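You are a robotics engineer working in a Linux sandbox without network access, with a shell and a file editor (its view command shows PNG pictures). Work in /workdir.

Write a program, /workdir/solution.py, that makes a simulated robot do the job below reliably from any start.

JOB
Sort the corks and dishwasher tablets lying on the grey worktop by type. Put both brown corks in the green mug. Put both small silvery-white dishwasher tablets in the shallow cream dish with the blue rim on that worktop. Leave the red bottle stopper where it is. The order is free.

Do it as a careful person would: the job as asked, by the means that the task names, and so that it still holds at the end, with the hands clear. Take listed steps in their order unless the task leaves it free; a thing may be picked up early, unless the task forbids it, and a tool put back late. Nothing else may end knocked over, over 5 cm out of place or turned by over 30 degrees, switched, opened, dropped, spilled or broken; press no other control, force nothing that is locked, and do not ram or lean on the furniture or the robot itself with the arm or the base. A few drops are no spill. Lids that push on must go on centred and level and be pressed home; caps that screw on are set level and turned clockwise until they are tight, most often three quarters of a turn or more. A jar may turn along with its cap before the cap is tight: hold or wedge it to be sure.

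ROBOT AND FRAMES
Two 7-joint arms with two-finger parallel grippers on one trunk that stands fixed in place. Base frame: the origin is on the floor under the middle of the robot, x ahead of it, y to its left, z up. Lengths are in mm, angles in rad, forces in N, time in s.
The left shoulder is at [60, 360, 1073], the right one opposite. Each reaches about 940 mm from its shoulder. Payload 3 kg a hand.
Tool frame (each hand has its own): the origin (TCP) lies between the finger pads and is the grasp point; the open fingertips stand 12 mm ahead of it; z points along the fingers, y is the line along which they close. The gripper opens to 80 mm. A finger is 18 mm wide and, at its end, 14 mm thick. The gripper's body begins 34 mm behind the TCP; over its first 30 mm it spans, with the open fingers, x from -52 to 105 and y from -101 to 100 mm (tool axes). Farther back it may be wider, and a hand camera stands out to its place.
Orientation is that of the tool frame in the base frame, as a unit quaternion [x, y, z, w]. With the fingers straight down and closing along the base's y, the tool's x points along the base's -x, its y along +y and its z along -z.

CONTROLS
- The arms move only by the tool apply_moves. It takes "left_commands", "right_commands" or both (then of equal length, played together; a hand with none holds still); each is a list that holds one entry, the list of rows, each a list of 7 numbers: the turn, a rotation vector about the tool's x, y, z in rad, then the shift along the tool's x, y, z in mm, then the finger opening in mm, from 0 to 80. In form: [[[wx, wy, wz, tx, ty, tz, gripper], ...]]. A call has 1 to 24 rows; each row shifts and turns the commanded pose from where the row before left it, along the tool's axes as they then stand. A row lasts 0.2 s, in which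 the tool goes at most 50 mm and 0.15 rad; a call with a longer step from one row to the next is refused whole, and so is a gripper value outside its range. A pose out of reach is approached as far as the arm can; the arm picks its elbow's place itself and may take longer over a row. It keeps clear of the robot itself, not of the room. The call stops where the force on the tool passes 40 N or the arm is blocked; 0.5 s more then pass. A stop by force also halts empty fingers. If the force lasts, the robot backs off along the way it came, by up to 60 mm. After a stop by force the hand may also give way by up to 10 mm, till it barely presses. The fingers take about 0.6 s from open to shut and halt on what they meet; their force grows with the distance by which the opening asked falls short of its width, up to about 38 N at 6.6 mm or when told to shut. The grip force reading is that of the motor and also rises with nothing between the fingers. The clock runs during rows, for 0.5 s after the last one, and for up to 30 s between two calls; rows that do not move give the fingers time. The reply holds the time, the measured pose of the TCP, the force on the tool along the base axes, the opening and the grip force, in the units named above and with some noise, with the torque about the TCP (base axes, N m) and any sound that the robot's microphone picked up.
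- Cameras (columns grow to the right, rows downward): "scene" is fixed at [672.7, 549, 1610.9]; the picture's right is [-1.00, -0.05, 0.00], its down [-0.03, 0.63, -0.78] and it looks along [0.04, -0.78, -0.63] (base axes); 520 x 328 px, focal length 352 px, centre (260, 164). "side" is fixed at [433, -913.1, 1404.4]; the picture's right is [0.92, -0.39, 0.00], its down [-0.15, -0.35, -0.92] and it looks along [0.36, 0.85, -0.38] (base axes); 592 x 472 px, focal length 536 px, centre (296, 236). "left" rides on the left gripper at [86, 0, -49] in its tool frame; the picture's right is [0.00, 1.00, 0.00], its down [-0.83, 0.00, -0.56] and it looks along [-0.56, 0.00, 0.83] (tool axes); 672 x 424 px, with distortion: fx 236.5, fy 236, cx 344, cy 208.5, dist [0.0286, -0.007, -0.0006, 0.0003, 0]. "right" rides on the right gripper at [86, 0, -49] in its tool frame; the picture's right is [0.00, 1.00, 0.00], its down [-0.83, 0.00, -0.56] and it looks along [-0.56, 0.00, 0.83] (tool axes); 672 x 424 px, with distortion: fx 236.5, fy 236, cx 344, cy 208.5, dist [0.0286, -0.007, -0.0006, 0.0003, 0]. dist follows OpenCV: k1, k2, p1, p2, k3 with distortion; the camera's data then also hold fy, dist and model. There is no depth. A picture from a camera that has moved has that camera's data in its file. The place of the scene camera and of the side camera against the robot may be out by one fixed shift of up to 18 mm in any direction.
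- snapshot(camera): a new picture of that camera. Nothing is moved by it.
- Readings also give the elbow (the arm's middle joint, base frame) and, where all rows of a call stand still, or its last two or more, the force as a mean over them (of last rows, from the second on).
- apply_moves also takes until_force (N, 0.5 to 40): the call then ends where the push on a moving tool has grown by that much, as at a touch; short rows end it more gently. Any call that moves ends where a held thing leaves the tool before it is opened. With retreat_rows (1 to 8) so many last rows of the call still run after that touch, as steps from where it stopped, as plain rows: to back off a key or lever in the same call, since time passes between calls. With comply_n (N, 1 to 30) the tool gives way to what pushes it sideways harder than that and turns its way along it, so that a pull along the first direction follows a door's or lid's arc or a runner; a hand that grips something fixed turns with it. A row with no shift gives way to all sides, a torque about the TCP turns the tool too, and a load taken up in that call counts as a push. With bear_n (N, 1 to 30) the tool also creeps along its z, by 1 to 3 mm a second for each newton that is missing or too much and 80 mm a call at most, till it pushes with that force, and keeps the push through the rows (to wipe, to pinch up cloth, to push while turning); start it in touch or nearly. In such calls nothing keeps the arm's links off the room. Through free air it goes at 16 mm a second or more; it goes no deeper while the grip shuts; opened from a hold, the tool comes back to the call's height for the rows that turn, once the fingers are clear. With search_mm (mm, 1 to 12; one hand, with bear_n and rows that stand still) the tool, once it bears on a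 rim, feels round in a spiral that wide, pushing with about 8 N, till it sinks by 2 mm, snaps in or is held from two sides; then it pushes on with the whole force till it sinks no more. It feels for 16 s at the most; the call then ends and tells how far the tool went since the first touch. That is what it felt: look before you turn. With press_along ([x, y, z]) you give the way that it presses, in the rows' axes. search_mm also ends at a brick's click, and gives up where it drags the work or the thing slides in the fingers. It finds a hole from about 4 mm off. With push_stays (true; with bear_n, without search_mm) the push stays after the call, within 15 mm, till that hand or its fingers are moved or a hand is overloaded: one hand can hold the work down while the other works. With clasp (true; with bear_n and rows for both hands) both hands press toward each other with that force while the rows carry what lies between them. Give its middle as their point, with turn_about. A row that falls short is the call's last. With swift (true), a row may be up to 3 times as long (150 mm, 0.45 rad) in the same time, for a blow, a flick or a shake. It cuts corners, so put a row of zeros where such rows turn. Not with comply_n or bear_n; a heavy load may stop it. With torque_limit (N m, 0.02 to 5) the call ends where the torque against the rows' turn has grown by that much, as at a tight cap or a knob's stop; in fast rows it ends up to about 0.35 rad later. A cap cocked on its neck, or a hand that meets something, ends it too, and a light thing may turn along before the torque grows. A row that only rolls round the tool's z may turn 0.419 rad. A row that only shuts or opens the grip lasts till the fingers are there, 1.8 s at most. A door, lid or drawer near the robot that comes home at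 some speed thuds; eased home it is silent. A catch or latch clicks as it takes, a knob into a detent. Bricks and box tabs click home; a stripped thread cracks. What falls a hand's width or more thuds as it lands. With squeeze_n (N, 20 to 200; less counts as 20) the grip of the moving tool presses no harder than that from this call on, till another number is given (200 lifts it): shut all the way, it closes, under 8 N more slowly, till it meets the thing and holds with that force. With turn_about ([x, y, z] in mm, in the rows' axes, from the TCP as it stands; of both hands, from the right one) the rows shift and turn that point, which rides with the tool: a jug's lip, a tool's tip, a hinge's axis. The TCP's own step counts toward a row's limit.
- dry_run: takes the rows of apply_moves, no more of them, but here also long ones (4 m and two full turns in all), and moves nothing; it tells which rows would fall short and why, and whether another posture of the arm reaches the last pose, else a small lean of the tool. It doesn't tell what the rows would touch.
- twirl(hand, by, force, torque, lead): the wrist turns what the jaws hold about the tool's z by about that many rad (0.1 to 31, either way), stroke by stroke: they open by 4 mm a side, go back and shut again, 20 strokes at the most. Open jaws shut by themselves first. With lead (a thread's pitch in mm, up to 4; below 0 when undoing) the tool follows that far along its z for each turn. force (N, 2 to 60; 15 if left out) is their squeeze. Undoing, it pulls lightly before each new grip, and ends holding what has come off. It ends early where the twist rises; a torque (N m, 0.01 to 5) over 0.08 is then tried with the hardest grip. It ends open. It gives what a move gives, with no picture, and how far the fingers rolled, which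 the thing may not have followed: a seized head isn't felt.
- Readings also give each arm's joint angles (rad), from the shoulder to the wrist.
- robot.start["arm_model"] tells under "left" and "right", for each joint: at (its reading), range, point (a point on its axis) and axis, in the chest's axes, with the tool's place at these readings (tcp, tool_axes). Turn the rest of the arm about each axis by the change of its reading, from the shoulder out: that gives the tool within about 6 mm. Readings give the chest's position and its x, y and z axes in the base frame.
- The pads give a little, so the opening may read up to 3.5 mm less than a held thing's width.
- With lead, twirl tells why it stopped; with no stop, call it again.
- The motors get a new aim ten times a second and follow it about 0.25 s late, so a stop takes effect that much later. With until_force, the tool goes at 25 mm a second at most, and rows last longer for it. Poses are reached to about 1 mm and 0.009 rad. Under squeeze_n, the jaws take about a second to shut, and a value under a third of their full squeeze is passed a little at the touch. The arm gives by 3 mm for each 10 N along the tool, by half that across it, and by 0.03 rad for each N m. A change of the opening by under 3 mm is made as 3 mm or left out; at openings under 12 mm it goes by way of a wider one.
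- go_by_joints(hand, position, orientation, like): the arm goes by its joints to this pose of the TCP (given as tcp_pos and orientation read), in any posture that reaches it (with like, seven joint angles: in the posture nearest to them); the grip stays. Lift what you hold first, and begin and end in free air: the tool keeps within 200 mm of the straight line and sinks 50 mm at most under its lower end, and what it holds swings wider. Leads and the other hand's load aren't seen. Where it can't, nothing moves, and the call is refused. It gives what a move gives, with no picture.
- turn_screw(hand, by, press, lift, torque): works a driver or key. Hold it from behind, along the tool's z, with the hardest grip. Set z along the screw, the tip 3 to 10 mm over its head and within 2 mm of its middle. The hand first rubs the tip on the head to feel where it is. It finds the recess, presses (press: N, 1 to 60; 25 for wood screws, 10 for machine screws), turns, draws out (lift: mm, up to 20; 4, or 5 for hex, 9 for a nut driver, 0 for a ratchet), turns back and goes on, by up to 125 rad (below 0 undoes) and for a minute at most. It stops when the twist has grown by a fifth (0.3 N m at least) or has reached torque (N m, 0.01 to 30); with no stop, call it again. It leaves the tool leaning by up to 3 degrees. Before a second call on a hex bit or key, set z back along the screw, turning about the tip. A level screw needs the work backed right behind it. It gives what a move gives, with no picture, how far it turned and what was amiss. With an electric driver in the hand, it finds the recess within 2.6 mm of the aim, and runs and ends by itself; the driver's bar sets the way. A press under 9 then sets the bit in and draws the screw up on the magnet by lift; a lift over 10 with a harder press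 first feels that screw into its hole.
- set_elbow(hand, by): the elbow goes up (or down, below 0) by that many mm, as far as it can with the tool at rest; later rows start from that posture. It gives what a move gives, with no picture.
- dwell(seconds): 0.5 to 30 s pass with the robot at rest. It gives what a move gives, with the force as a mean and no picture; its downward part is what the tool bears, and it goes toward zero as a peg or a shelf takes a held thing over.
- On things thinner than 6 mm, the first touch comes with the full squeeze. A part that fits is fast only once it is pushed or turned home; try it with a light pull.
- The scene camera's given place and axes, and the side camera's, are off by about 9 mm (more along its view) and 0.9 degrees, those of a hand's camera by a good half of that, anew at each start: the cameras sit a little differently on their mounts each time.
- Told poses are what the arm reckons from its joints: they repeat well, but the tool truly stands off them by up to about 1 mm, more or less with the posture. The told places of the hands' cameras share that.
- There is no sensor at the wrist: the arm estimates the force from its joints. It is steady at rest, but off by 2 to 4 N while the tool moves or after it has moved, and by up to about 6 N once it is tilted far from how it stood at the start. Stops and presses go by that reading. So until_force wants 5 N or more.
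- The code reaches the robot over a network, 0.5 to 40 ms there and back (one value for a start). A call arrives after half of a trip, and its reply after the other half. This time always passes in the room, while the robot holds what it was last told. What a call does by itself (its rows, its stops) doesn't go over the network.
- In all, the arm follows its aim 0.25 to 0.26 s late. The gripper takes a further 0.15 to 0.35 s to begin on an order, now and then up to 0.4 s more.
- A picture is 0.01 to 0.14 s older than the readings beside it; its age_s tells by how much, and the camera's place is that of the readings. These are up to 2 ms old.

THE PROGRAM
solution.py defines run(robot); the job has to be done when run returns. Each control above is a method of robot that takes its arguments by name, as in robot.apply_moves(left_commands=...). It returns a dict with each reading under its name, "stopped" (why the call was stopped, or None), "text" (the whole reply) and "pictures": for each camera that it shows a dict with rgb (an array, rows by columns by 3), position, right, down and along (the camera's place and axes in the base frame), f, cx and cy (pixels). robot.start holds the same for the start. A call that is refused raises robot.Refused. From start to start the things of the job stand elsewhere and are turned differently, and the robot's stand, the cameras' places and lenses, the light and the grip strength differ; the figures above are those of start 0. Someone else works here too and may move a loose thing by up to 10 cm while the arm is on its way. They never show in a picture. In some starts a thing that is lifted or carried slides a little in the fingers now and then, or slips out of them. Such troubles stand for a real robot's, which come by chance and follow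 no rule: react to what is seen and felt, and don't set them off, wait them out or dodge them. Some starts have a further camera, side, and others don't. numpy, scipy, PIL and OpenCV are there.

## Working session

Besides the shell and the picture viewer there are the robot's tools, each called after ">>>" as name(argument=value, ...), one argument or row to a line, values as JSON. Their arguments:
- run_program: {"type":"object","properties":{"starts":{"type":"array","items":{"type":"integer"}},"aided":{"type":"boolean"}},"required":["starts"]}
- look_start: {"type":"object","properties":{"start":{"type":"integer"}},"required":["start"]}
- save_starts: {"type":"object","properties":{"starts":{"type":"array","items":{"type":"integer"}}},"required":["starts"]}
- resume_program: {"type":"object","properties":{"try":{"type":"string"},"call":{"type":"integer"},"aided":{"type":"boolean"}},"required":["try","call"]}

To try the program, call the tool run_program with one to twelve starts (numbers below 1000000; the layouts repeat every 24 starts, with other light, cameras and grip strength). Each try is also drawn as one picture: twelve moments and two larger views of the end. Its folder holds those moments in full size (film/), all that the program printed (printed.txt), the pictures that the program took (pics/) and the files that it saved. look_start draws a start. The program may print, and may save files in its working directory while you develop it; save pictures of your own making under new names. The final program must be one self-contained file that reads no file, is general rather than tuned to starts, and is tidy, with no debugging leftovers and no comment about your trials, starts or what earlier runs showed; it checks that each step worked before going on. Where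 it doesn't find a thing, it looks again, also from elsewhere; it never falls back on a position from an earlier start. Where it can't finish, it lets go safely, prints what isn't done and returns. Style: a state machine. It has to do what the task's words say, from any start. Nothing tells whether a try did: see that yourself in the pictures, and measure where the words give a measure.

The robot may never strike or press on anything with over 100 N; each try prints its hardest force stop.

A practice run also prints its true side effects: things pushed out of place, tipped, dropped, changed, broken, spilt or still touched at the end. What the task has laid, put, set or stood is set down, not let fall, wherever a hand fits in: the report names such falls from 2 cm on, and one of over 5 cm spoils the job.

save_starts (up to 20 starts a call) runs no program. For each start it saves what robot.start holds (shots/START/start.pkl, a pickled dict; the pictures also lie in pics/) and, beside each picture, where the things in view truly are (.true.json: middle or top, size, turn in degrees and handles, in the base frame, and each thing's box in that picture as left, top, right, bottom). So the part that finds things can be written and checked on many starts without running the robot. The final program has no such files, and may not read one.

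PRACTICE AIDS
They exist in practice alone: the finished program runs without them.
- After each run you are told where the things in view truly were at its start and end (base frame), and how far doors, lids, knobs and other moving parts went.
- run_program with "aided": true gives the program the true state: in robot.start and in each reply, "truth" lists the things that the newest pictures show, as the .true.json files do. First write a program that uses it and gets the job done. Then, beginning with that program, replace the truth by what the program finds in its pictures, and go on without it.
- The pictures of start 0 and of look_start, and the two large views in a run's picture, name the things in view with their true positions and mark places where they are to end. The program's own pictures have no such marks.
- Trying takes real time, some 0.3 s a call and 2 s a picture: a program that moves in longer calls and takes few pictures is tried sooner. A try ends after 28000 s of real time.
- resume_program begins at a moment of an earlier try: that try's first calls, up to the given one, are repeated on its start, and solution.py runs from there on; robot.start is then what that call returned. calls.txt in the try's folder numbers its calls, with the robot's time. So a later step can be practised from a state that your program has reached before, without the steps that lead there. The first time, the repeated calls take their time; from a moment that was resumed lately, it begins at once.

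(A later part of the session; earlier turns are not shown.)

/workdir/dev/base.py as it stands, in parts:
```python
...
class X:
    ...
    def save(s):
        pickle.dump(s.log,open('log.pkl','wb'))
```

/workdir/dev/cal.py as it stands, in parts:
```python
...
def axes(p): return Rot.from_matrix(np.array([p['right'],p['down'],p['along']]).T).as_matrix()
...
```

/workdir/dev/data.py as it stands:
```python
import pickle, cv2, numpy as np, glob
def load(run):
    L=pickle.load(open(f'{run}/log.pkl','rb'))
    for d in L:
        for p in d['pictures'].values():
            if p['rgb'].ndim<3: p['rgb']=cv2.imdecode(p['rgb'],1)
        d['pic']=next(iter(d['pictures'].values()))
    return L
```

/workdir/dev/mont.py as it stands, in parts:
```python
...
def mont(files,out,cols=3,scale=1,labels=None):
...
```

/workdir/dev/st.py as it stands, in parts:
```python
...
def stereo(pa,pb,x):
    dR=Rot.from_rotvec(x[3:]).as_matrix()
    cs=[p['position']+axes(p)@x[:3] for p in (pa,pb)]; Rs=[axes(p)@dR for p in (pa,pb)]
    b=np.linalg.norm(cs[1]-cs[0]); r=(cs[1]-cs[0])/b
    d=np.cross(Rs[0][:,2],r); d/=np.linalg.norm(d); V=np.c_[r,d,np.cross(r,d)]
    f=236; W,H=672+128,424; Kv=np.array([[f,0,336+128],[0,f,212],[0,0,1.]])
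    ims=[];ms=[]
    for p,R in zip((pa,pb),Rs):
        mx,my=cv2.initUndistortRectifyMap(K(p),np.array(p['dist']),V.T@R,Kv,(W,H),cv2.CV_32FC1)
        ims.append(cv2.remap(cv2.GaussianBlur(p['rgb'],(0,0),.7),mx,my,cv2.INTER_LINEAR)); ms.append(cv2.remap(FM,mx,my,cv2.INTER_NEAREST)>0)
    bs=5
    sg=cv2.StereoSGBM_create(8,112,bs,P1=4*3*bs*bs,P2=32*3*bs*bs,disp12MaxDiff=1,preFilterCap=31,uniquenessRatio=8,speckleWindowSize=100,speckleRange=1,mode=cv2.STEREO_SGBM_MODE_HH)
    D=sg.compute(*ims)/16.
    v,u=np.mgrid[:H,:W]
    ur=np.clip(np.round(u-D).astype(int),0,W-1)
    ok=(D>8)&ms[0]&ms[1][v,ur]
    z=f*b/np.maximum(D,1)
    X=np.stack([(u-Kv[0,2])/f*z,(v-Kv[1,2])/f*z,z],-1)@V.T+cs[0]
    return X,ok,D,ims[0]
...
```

View /workdir/out/m.png

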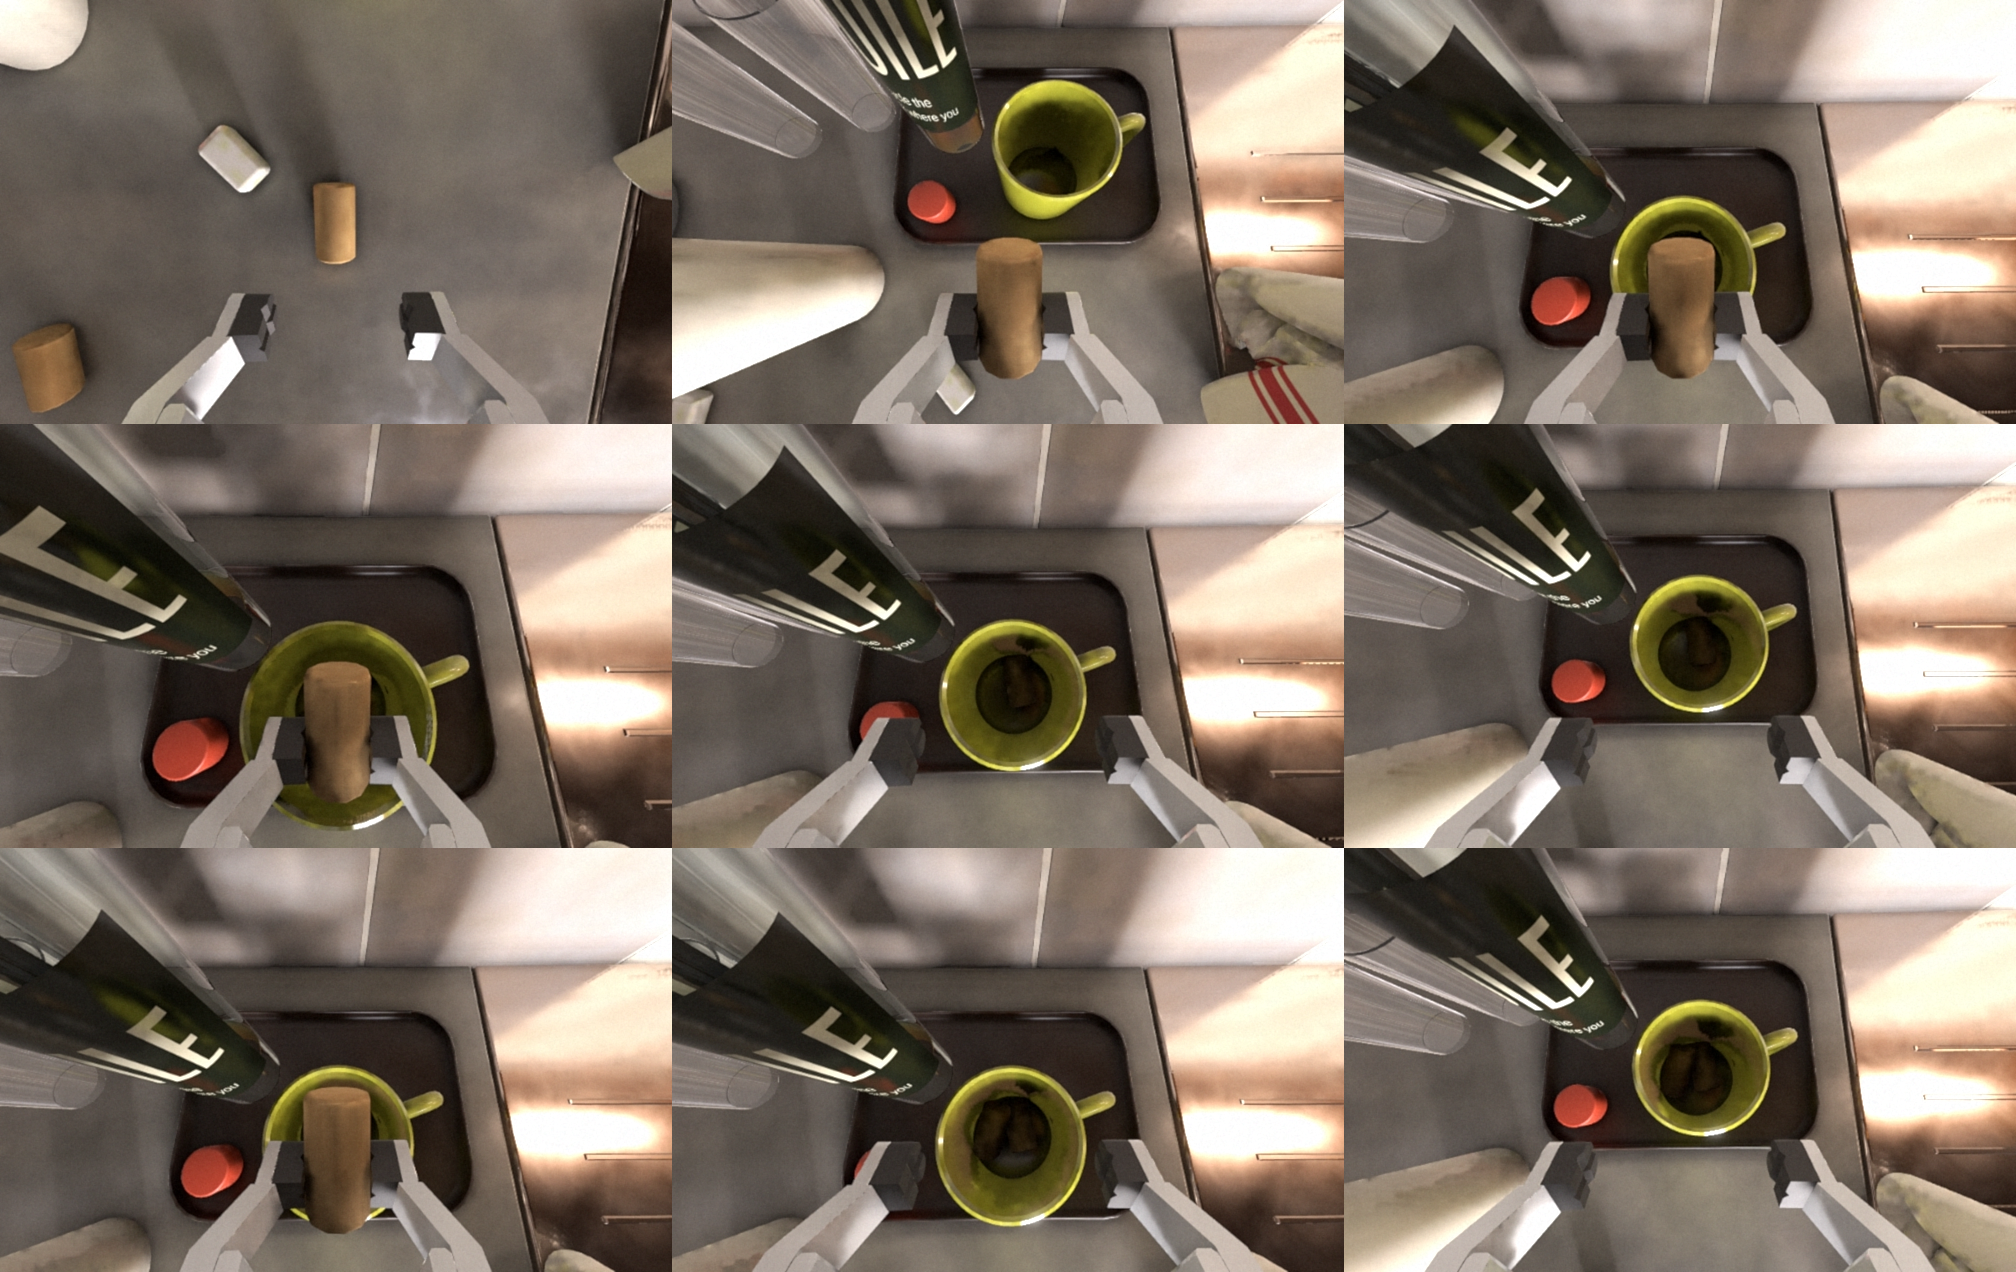

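```bash
cd /workdir; mkdir -p src; cat > src/a_head.py <<'E'
"""Sort the corks into the green mug and the dishwasher tablets into the dish.

The right hand does the work and its camera does the looking.  A survey calibrates that camera,
maps the obstacles by stereo and finds the things by fitting their outlines.  A state machine
(class Sorter) then moves one thing at a time and checks every step.

Lengths are in mm and angles in rad, in the base frame.  A pose is six numbers: the TCP's place,
the hand's yaw, and the lean of the fingers from straight down toward +x and toward +y.
"""
import itertools
from dataclasses import dataclass

import cv2
import numpy as np
from scipy import ndimage
from scipy.optimize import least_squares
from scipy.spatial.transform import Rotation

rad = np.radians

# The things: length, width and height of each way in which they can rest.
SIZES = {
    "cork": [(44, 24, 24), (24, 24, 44)],
    "tablet": [(34, 22, 15), (34, 15, 22), (22, 15, 34)],
    "mug": [(82, 82, 95)],
    "dish": [(124, 124, 23)],
}
GOAL = {"cork": "mug", "tablet": "dish"}
WANTED = 2
MUG_WALL = 4.5
DISH_FLOOR = 4.0

# The arm.
SHOULDER = np.array([60.0, -360.0, 1073.0])
UPPER_ARM, FOREARM, FOREARM_KINK = 326.6, 392.8, rad(12.1)
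HAND_LENGTH, WRIST_OFFSET = 207.0, 88.0
FINGERS_DOWN = np.diag([-1.0, 1.0, -1.0])
OPEN = 80.0


# ---------------------------------------------------------------------------------- geometry

def unit(v):
    return v / np.maximum(np.linalg.norm(v, axis=-1, keepdims=True), 1e-9)


def dot(a, b):
    return (a * b).sum(-1, keepdims=True)


def heading(angle):
    return np.array([np.cos(angle), np.sin(angle), 0.0])


def turn_z(angle):
    return Rotation.from_rotvec([0, 0, angle]).as_matrix()


def lattice(*axes):
    return np.array(list(itertools.product(*axes)), float)


def make_pose(place, yaw=0.0, lean=0.0, toward=0.0):
    return np.r_[place, yaw, lean * heading(toward)[:2]]


def shifted(pose, shift):
    return np.r_[pose[:3] + shift, pose[3:]]


def tool_axes(poses):
    """The tool's axes, as the columns of one matrix for each pose."""
    flat = np.reshape(poses, (-1, 6))
    zero = np.zeros(len(flat))
    lean = Rotation.from_rotvec(np.c_[flat[:, 5], -flat[:, 4], zero])
    yaw = Rotation.from_rotvec(np.c_[zero, zero, flat[:, 3]])
    return ((lean * yaw).as_matrix() @ FINGERS_DOWN).reshape(np.shape(poses)[:-1] + (3, 3))


def pose_of(place, axes, near_yaw):
    lean = np.arccos(np.clip(-axes[2, 2], -1, 1))
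    pose = make_pose(place, 0.0, lean, np.arctan2(axes[1, 2], axes[0, 2]))
    rest = FINGERS_DOWN @ tool_axes(pose).T @ axes @ FINGERS_DOWN
    pose[3] = near_yaw + wrapped(np.arctan2(rest[1, 0], rest[0, 0]) - near_yaw)
    return pose


def wrapped(angle, period=2 * np.pi):
    return (angle + period / 2) % period - period / 2


def ring(radius, height, count=24):
    a = np.linspace(0, 2 * np.pi, count, endpoint=False)
    return np.c_[radius * np.cos(a), radius * np.sin(a), np.full(count, float(height))]


@dataclass(eq=False)
class Thing:
    kind: str
    size: tuple
    foot: np.ndarray    # the middle of its underside
    yaw: float = 0.0
    score: float = 0.0  # how well its outline matched, up to 1

    @property
    def middle(self):
        return self.foot + [0, 0, self.size[2] / 2]

    @property
    def top(self):
        return self.foot[2] + self.size[2]

    @property
    def upright_round(self):
        return self.size[0] == self.size[1]

    def gap_to(self, other):
        return np.linalg.norm(self.foot[:2] - other.foot[:2])

    def corners(self):
        """Points whose convex hull is the thing."""
        a, b, h = self.size[0] / 2, self.size[1] / 2, self.size[2]
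        if self.kind == "mug":
            own = np.r_[ring(a - 8, 0), ring(a - 2, 9), ring(a, h, 36)]
        elif self.kind == "dish":
            own = np.r_[ring(a / 2, 0), ring(a, h - 1, 48)]
        elif self.kind == "tablet":
            own = np.concatenate([
                lattice((i - a, a - i), (j - b, b - j), (k, h - k))
                for i, j, k in ((0, 2, 2), (2, 0, 2), (2, 2, 0))])
        elif self.upright_round:
            own = np.r_[ring(a, 0, 16), ring(a, h, 16)]
        else:
            own = np.r_[ring(b, 0.5 - a, 16), ring(b, a - 0.5, 16)][:, ::-1] + [0, 0, b]
        return own @ turn_z(self.yaw).T + self.foot

    def distance(self, points):
        """Signed distance from the points to the thing; the mug is hollow."""
        d = points - self.middle
        up = np.abs(d[..., 2]) - self.size[2] / 2
        if self.upright_round:
            out = np.hypot(d[..., 0], d[..., 1]) - self.size[0] / 2
            if self.kind == "mug":
                out = np.abs(out + MUG_WALL / 2) - MUG_WALL / 2
            parts = [out, up]
        else:
            parts = [np.abs(d @ heading(self.yaw)) - self.size[0] / 2,
                     np.abs(d @ heading(self.yaw + np.pi / 2)) - self.size[1] / 2, up]
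        outside = np.sqrt(sum(np.maximum(p, 0) ** 2 for p in parts))
        return outside + np.minimum(np.maximum.reduce(parts), 0)

    def holds(self, other):
        return self.gap_to(other) < self.size[0] / 2 - 8
E
cat > src/b_see.py <<'E'


# ------------------------------------------------------------------------------------ camera

class View:
    """A picture of the hand camera, with the camera's place and what the fingers hide."""

    def __init__(self, picture, pose, opening, carried=None):
        self.rgb = np.ascontiguousarray(picture["rgb"], np.uint8)
        self.lens = np.array([[picture["f"], 0, picture["cx"]],
                              [0, picture.get("fy", picture["f"]), picture["cy"]], [0, 0, 1.0]])
        self.dist = np.array(picture.get("dist", np.zeros(5)), float)
        self.told_place = np.array(picture["position"], float)
        self.told_axes = Rotation.from_matrix(
            np.array([picture["right"], picture["down"], picture["along"]]).T).as_matrix()
        self.pose, self.opening, self.carried = pose, opening, carried
        self.set_mount(np.zeros(6))

    def set_mount(self, mount):
        """Correct the told place by a shift and a turn, both in the camera's axes."""
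        self.place = self.told_place + self.told_axes @ mount[:3]
        self.axes = self.told_axes @ Rotation.from_rotvec(mount[3:]).as_matrix()
        self.cues = {}
        self.clear = np.ones(self.rgb.shape[:2], np.uint8)
        pad = lattice((-11, 11), (-2, 16), (-9, 11))
        stem = np.r_[lattice((-11, 11), (7, 17), (-6,)), lattice((-13, 13), (11, 29), (-36,))]
        parts = [(part + [0, self.opening / 2, 0]) * [1, side, 1]
                 for part in (pad, stem) for side in (-1, 1)]
        parts.append(lattice((-24, 22), (-60, 60), (-36,)))
        if self.carried is not None:
            parts.append(self.carried)
        for part in parts:
            pixels, _ = self.project(part @ tool_axes(self.pose).T + self.pose[:3])
            cv2.fillConvexPoly(self.clear, cv2.convexHull(np.int32(pixels)), 0)

    def project(self, points):
        """Pixels and depths of points in the base frame."""
        local = (points - self.place) @ self.axes
        depth = local[..., 2]
        x, y = np.clip(np.moveaxis(local[..., :2], -1, 0) / np.maximum(depth, 1e-3), -2, 2)
        k1, k2, p1, p2, k3 = self.dist
        r2 = x * x + y * y
        gain = 1 + r2 * (k1 + r2 * (k2 + r2 * k3))
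        u = x * gain + 2 * p1 * x * y + p2 * (r2 + 2 * x * x)
        v = y * gain + 2 * p2 * x * y + p1 * (r2 + 2 * y * y)
        return np.stack([u, v], -1) * self.lens.diagonal()[:2] + self.lens[:2, 2], depth

    def rays(self, pixels):
        """Directions of pixels in the camera's axes, at unit depth."""
        flat = cv2.undistortPoints(np.float64(pixels)[:, None], self.lens, self.dist)[:, 0]
        return np.c_[flat, np.ones(len(flat))]

    def cue(self, name):
        """A picture in which one kind of thing is bright; NaN where the hand hides the view."""
        if name not in self.cues:
            smooth = cv2.GaussianBlur(np.float32(self.rgb), (0, 0), 0.7)
            r, g, b = np.moveaxis(np.log(smooth + 12), -1, 0)
            image = {"light": (r + g + b) / 3, "brown": r - b, "red": r - g,
                     "green": g - b - 2 * np.maximum(r - g, 0), "blue": b - r}[name]
            self.cues[name] = np.where(self.clear, image, np.nan).astype(np.float32)
        return self.cues[name]

    def read(self, name, pixels):
        grid = np.float32(pixels).reshape(-1, pixels.shape[-2], 2)
        values = cv2.remap(self.cue(name), grid, None, cv2.INTER_LINEAR, borderValue=np.nan)
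        return values.reshape(pixels.shape[:-1])

    def read_at(self, name, points):
        return self.read(name, self.project(points)[0])


def calibrate(views):
    """The camera's offset on its mount that makes features agree between the views, or None."""
    sift = cv2.SIFT_create(1500, contrastThreshold=0.015, enable_precise_upscale=True)
    found = []
    for view in views:
        mask = cv2.erode(view.clear, np.ones((41, 41), np.uint8))
        keys, marks = sift.detectAndCompute(cv2.cvtColor(view.rgb, cv2.COLOR_RGB2GRAY), mask)
        if len(keys) > 10:
            marks = np.sqrt(marks / marks.sum(1, keepdims=True))
            found.append((view, view.rays([key.pt for key in keys]), marks))

    def misfit(mount, one, two, rays_one, rays_two):
        turn = Rotation.from_rotvec(mount[3:]).as_matrix()
        axes_one, axes_two = one.told_axes @ turn, two.told_axes @ turn
        base = two.told_place - one.told_place + (two.told_axes - one.told_axes) @ mount[:3]
        u, v = rays_one @ axes_one.T, rays_two @ axes_two.T
        line_two, line_one = np.cross(base, u), np.cross(v, base)
        slope = np.c_[(line_two @ axes_two)[:, :2], (line_one @ axes_one)[:, :2]]
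        return one.lens[0, 0] * (line_two * v).sum(1) / (np.linalg.norm(slope, axis=1) + 1e-9)

    pairs = []
    for (one, rays_one, marks_one), (two, rays_two, marks_two) in itertools.combinations(found, 2):
        nearest = cv2.BFMatcher().knnMatch(marks_one, marks_two, k=2)
        i, j = np.array([(m.queryIdx, m.trainIdx) for m, rival in nearest
                         if m.distance < 0.75 * rival.distance], int).reshape(-1, 2).T
        likely = np.abs(misfit(np.zeros(6), one, two, rays_one[i], rays_two[j])) < 12
        pairs.append((one, two, rays_one[i[likely]], rays_two[j[likely]]))
    if sum(len(pair[2]) for pair in pairs) < 150:
        return None

    def misfits(mount):
        return np.concatenate([misfit(mount, *pair) for pair in pairs] + [0.3 * mount / spread])

    mount, spread = np.zeros(6), np.repeat([5.0, 0.01], 3)
    for tolerance in (2.0, 0.7, 0.4):
        mount = least_squares(misfits, mount, loss="cauchy", f_scale=tolerance, x_scale=spread).x
    return mount if np.median(np.abs(misfits(mount))) < 1.5 else None


class DepthMap:
    """Stereo depth from two views that stand side by side, the first at the picture's left."""

    def __init__(self, one, two):
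        base = two.place - one.place
        down = unit(np.cross(one.axes[:, 2], base))
        self.place, self.axes = one.place, np.c_[unit(base), down, np.cross(unit(base), down)]
        span, focal = 112, one.lens[0, 0]
        height, width = one.rgb.shape[0], one.rgb.shape[1] + span
        self.lens = np.array([[focal, 0, (width + span) / 2], [0, focal, height / 2], [0, 0, 1]])
        images, clear = [], []
        for view in (one, two):
            maps = cv2.initUndistortRectifyMap(view.lens, view.dist, self.axes.T @ view.axes,
                                               self.lens, (width, height), cv2.CV_32FC1)
            smooth = cv2.GaussianBlur(view.rgb, (0, 0), 0.7)
            images.append(cv2.remap(smooth, *maps, cv2.INTER_LINEAR))
            mask = cv2.erode(view.clear, np.ones((5, 5), np.uint8))
            clear.append(cv2.remap(mask, *maps, cv2.INTER_NEAREST) > 0)
        matcher = cv2.StereoSGBM_create(
            8, span - 16, 5, P1=300, P2=2400, disp12MaxDiff=1, preFilterCap=31, uniquenessRatio=8,
            speckleWindowSize=100, speckleRange=1, mode=cv2.STEREO_SGBM_MODE_HH)
        shift = matcher.compute(*images) / 16.0
        row, column = np.mgrid[:height, :width]
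        partner = np.clip(np.rint(column - shift).astype(int), 0, width - 1)
        good = (shift > 8) & clear[0] & clear[1][row, partner]
        self.depth = np.float32(
            np.where(good, focal * np.linalg.norm(base) / np.maximum(shift, 1), np.nan))

    def points(self):
        row, column = np.nonzero(np.isfinite(self.depth))
        rays = np.c_[column, row, np.ones(len(row))] @ np.linalg.inv(self.lens).T
        return rays * self.depth[row, column, None] @ self.axes.T + self.place

    def behind(self, points):
        """How far a sheet of points lies behind the surface seen; NaN where none was seen."""
        local = (points - np.float32(self.place)) @ np.float32(self.lens @ self.axes.T).T
        pixels = local[..., :2] / np.maximum(local[..., 2:], 1e-3)
        return local[..., 2] - cv2.remap(self.depth, pixels, None, cv2.INTER_NEAREST,
                                         borderValue=np.nan)


def worktop_height(depth_maps):
    """The commonest height ahead of the robot."""
    points = np.concatenate([depth.points() for depth in depth_maps])
    z = points[(points[:, 0] > 450) & (points[:, 0] < 1050), 2]
    counts, edges = np.histogram(z, np.arange(600, 1100, 2))
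    peak = edges[ndimage.gaussian_filter1d(counts * 1.0, 2).argmax()] + 1
    return float(np.median(z[np.abs(z - peak) < 10]))


# --------------------------------------------------------------------------- finding things

# The cue that shows a thing against its surroundings, and a contrast that is clear in that cue.
CUES = {"cork": ("brown", 0.25), "tablet": ("light", 0.12),
        "mug": ("green", 0.3), "dish": ("blue", 0.12)}
GOOD_FIT = 0.5


def outline(thing, view, count=48):
    """Evenly spaced points on the thing's outline, and its outward directions in the picture."""
    corners = thing.corners()
    pixels, _ = view.project(corners)
    loop = cv2.convexHull(np.float32(pixels), returnPoints=False)[:, 0]
    loop = np.r_[loop, loop[0]]
    sides = np.diff(pixels[loop], axis=0)
    run = np.r_[0, np.cumsum(np.linalg.norm(sides, axis=1))]
    at = (np.arange(count) + 0.5) / count * run[-1]
    points = np.stack([np.interp(at, run, c) for c in corners[loop].T], 1)
    side = unit(sides[np.clip(np.searchsorted(run, at) - 1, 0, len(sides) - 1)])
    return points, np.c_[side[:, 1], -side[:, 0]]


def outline_scores(thing, views, shifts, slack):
    """For each shift of the thing, how well the pictures show an edge all round it."""
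    cue, contrast = CUES[thing.kind]
    total, seen = np.zeros(len(shifts)), np.zeros(len(shifts))
    for view in views:
        points, outward = outline(thing, view)
        pixels, depth = view.project(points + shifts[:, None])
        step = outward * max(1.2, slack * view.lens[0, 0] / max(depth.mean(), 30))
        inside, outside = view.read(cue, pixels - step), view.read(cue, pixels + step)
        if thing.kind == "dish":
            width = outward * 2.2 * view.lens[0, 0] / max(depth.mean(), 30)
            inside = view.read(cue, pixels - 0.5 * width)
            outside = (view.read(cue, pixels - 2 * width - step)
                       + view.read(cue, pixels + width + step)) / 2
        edge = (inside - outside) / contrast
        total += np.nansum(edge / (0.5 + np.abs(edge)), 1) / len(points)
        seen += np.isfinite(edge).mean(1)
    return total / np.maximum(seen, 0.5)


def fit(guess, views, reach, free_height=False):
    """The place and turn within reach of the guess at which the thing's outline fits best."""
    best, step = guess, reach / 4
    turns = np.linspace(-np.pi / 2, np.pi / 2, 12, endpoint=False)
    shifts = lattice(range(-4, 5), range(-4, 5), (0,))
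    for level in itertools.count(1):
        tried = []
        for turn in (0,) if guess.upright_round else turns:
            thing = Thing(best.kind, best.size, best.foot, best.yaw + turn)
            scores = outline_scores(thing, views, shifts * step, 0.7 * step)
            thing.foot, thing.score = best.foot + shifts[scores.argmax()] * step, scores.max()
            tried.append(thing)
        best = max(tried, key=lambda t: t.score)
        if step < 0.5 and level > 3:
            return best
        step, turns = step * 0.6, np.array([-1, 0, 1]) * rad(12) * 0.6 ** (level - 1)
        shifts = lattice(range(-2, 3), range(-2, 3), range(-2, 3) if free_height else (0,))
E
cat > dev/build.sh <<'E'
#!/bin/bash
cd /workdir; cat src/[a-y]_*.py > dev/sol.py
E
chmod +x dev/build.sh; dev/build.sh
cat > dev/common.py <<'E'
import sys; sys.path.insert(0,'dev')
from data import *; from sol import *; from mont import mont
import os, time
np.set_printoptions(precision=1,suppress=True,linewidth=200)
def mkview(d):
    st=d['state']; pose=pose_of(np.array(st['right_tcp_pos']),Rotation.from_quat(st['right_orientation']).as_matrix(),.8)
    return View(d['pic'],pose,st['right_width'])
def getviews(run,ncal=10):
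    L=load(run); V=[mkview(d) for d in L]; f=run+'/cal2.npy'
    if not os.path.exists(f): np.save(f,calibrate(V[:ncal]))
    m=np.load(f)
    for v in V: v.set_mount(m)
    return L,V
NAMES={'cork':'cork','dishwasher detergent tablet':'tablet','mug':'mug','dishwasher tablet dish':'dish'}
def truths(T):
    out=[]
    for t in T:
        k=NAMES.get(t['name'])
        if not k: continue
        c=np.array(t['centre'],float); y=np.radians(t['yaw'])
        if k=='mug': c[:2]-=19.5*heading(y)[:2]
        if k=='cork': y+=np.pi/2
        out.append(Thing(k,SIZES[k][0],c-[0,0,SIZES[k][0][2]/2-(.5 if k=='tablet' else -.5 if k in('dish','mug') else 0)],y))
    return out
def draw(v,things,col=(0,0,255),sc=2,im=None,mask=True):
    if im is None:
        im=cv2.resize(v.rgb[...,::-1],None,fx=sc,fy=sc,interpolation=cv2.INTER_CUBIC)
        if mask:
            cs,_=cv2.findContours(cv2.resize(1-v.clear,None,fx=sc,fy=sc),cv2.RETR_LIST,cv2.CHAIN_APPROX_SIMPLE); cv2.drawContours(im,cs,-1,(255,255,0),1)
    for t in things:
        p,n=outline(t,v); px=(v.project(p)[0]+.5)*sc-.5
        for q in px: cv2.circle(im,tuple(np.int32(np.round(q))),1,col,-1)
    return im
E
cat > dev/t1.py <<'E'
from common import *
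rng=np.random.default_rng(0)
for s in (0,1,2,4,6):
    L,V=getviews(f'runs/005_start{s}')
    D=[DepthMap(a,b) for a,b in zip(V[:6],V[1:7])]
    print('==',s,round(worktop_height(D),1))
    T=truths(L[3]['truth']); F=[]
    for t in T:
        t0=time.time(); g=Thing(t.kind,t.size,t.foot+rng.normal(0,3,3),0)
        f=fit(g,V[:10],10,True); t1=time.time()-t0; F.append(f)
        one=[fit(Thing(t.kind,t.size,t.foot+[3,3,0],0),[v],10) for v in V[10:]]
        print(t.kind.ljust(7),f.foot-t.foot,'%5.1f'%np.degrees(wrapped(f.yaw-t.yaw,np.pi)),'%.2f %.2fs'%(f.score,t1),'|',*[f"{(o.foot-t.foot)[:2]} {np.degrees(wrapped(o.yaw-t.yaw,np.pi)):.0f} {o.score:.2f}" for o in one])
mont([draw(V[9],F),draw(V[11],F)],'out/m.png',1)
E
python3 dev/t1.py
```

```text
== 0 891.1
cork    [-0.9  0.4 -0.4]   0.0 0.63 0.16s | [0.2 1. ] 0 0.61 [17.8 15.3] 50 0.03 [-0. -0.] 0 0.66
mug     [-5.5 -0.5 -1.6]  70.0 0.66 0.08s | [-1.  -0.1] 70 0.60 [4.3 3.9] 70 0.16 [-0.3 -0.5] 70 0.17
cork    [-1.4  0.7 -0.5]   0.0 0.64 0.16s | [15.1 -3.3] -62 0.34 [-13.5 -13.5] 64 0.00 [-0.7  0.9] 0 0.62
tablet  [-0.6  0.6  1. ]   1.4 0.89 0.20s | [0.9 0.5] 1 0.89 [ 0.4 -0.1] 4 0.73 [0.5 1. ] 1 0.88
dish    [-1.8 -0.5  2.8] -67.0 0.71 0.07s | [1.6 0.4] -67 0.62 [-0.1 -0.4] -67 0.82 [-13.5 -13.5] -67 0.00
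tablet  [-1.   0.3  0.7]  -1.5 0.90 0.12s | [ 0.5 -0.2] 1 0.86 [14.6 -1.2] -85 0.18 [-0. -0.] -1 0.90
== 1 893.1
cork    [ 0.7 -0.7 -1.9]   0.0 0.62 0.21s | [0.5 1.1] 0 0.60 [0.8 2.1] -3 0.54 [ 1.2 -1.4] 0 0.56
mug     [-4.2 -0.  -0.1]  70.0 0.72 0.06s | [0.4 0.4] 70 0.62 [ 7.  -9.7] 70 0.49 [-5.7  3. ] 70 0.39
cork    [-0.4  0.3 -0.9]   0.0 0.64 0.13s | [-0.2  1.8] 0 0.61 [-13.5 -13.5] 64 0.00 [0.1 0.9] 0 0.64
tablet  [ 0.6 -0.6 -0.2]  -1.2 0.90 0.15s | [0.7 0.5] -1 0.89 [1.1 0.7] 2 0.75 [3.4 1.7] -20 0.48
dish    [ 0.3 -1.1 -0. ] -44.0 0.74 0.07s | [ 0.7 -0.5] -44 0.88 [0.5 0.5] -44 0.85 [-13.5 -13.5] -44 0.00
tablet  [ 0.6 -0.2 -0.1]  -0.1 0.92 0.19s | [1.2 0.6] 2 0.80 [-0.6 -5.2] -10 0.67 [0.3 0.2] -0 0.91
== 2 893.1
cork    [ 1.2  0.9 -1.9]   0.0 0.63 0.17s | [1.8 1.6] 0 0.63 [-13.5 -13.5] 64 0.00 [ 1.4 -0.1] 0 0.65
mug     [-6.4  3.7 -0.8]  70.0 0.67 0.06s | [-0.7  1.3] 70 0.51 [ 5.7 11.8] 70 0.14 [4.7 0.5] 70 0.51
cork    [-0.4  0.8 -1.3]   0.0 0.63 0.13s | [-0.1  3. ] 3 0.63 [-13.5 -13.5] 64 0.00 [-0.2  1.5] 0 0.58
tablet  [1.  0.2 0. ]  -0.4 0.87 0.15s | [1.5 1.1] -1 0.85 [ 6.1 -5.4] -48 0.35 [1.7 0.5] 0 0.87
dish    [0.2 0.2 0.6]  29.0 0.69 0.06s | [ 1.5 -0.1] 29 0.68 [0.8 1.2] 29 0.83 [-13.5 -13.5] 29 0.00
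tablet  [0.4 0.8 0.3]   3.0 0.90 0.12s | [2.  1.4] 0 0.79 [-13.5 -13.5] -53 0.00 [1.5 0.7] 1 0.90
== 4 890.8
cork    [-1.1  1.4 -2.5]   0.0 0.61 0.20s | [-0.3  3.5] 3 0.59 [-13.5 -13.5] 64 0.00 [-0.8  2.1] 0 0.60
mug     [-4.6  0.3 -2. ]  70.0 0.70 0.06s | [-1.1  3. ] 70 0.69 [4.9 8.3] 70 0.13 [-1.6  0.1] 70 0.44
cork    [-2.4  1.6 -1.3]   0.0 0.62 0.13s | [-13.5 -13.5] 64 0.00 [-13.5 -13.5] 64 0.00 [-1.5  3.9] 0 0.61
tablet  [-0.9  1.9 -1.1]   1.2 0.91 0.15s | [-0.7  3. ] 1 0.90 [-1.4  3. ] 1 0.87 [-1.3  2.3] 1 0.85
dish    [-1.2  1.6 -0.5]  87.0 0.69 0.07s | [-0.2  2.3] 87 0.85 [-1.8  2.7] 87 0.82 [-13.5 -13.5] 87 0.00
tablet  [-0.4  1.5 -1.2]   0.6 0.89 0.12s | [-0.5  3.4] 1 0.83 [ 0.8 -5.6] 63 0.47 [-1.  3.] 1 0.88
== 6 887.6
cork    [-1.5  0.1 -1.1]   0.0 0.61 0.20s | [-0.7  2.4] 0 0.63 [14.4 14.6] 34 0.02 [-0.7 -0.1] 0 0.63
mug     [-9.2  3.4 -1.1]  70.0 0.68 0.07s | [-5.4  3.2] 70 0.69 [-2.8  3.3] 70 0.18 [-6.1  0.2] 70 0.53
cork    [-2.2  0.1 -2.7]   0.0 0.63 0.14s | [-13.5 -13.5] 64 0.00 [-13.5 -13.5] 64 0.00 [-2.2  3.5] 0 0.59
tablet  [-1.5 -0.5 -0.9]   0.1 0.89 0.20s | [-2.2 -0.1] -2 0.85 [ 2.5 -0.1] -79 0.81 [-2.7 -1.4] -1 0.85
dish    [-1.5 -0.6 -0.6] -83.0 0.68 0.14s | [-1.2 -1.7] -83 0.85 [-1.8  0.3] -83 0.82 [-2.  -3.6] -83 0.31
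tablet  [-1.4 -0.3 -1.1]   1.5 0.91 0.22s | [-2.3  1. ] 3 0.82 [-2.3  2.1] 6 0.63 [-2.4  0.3] 1 0.89
```

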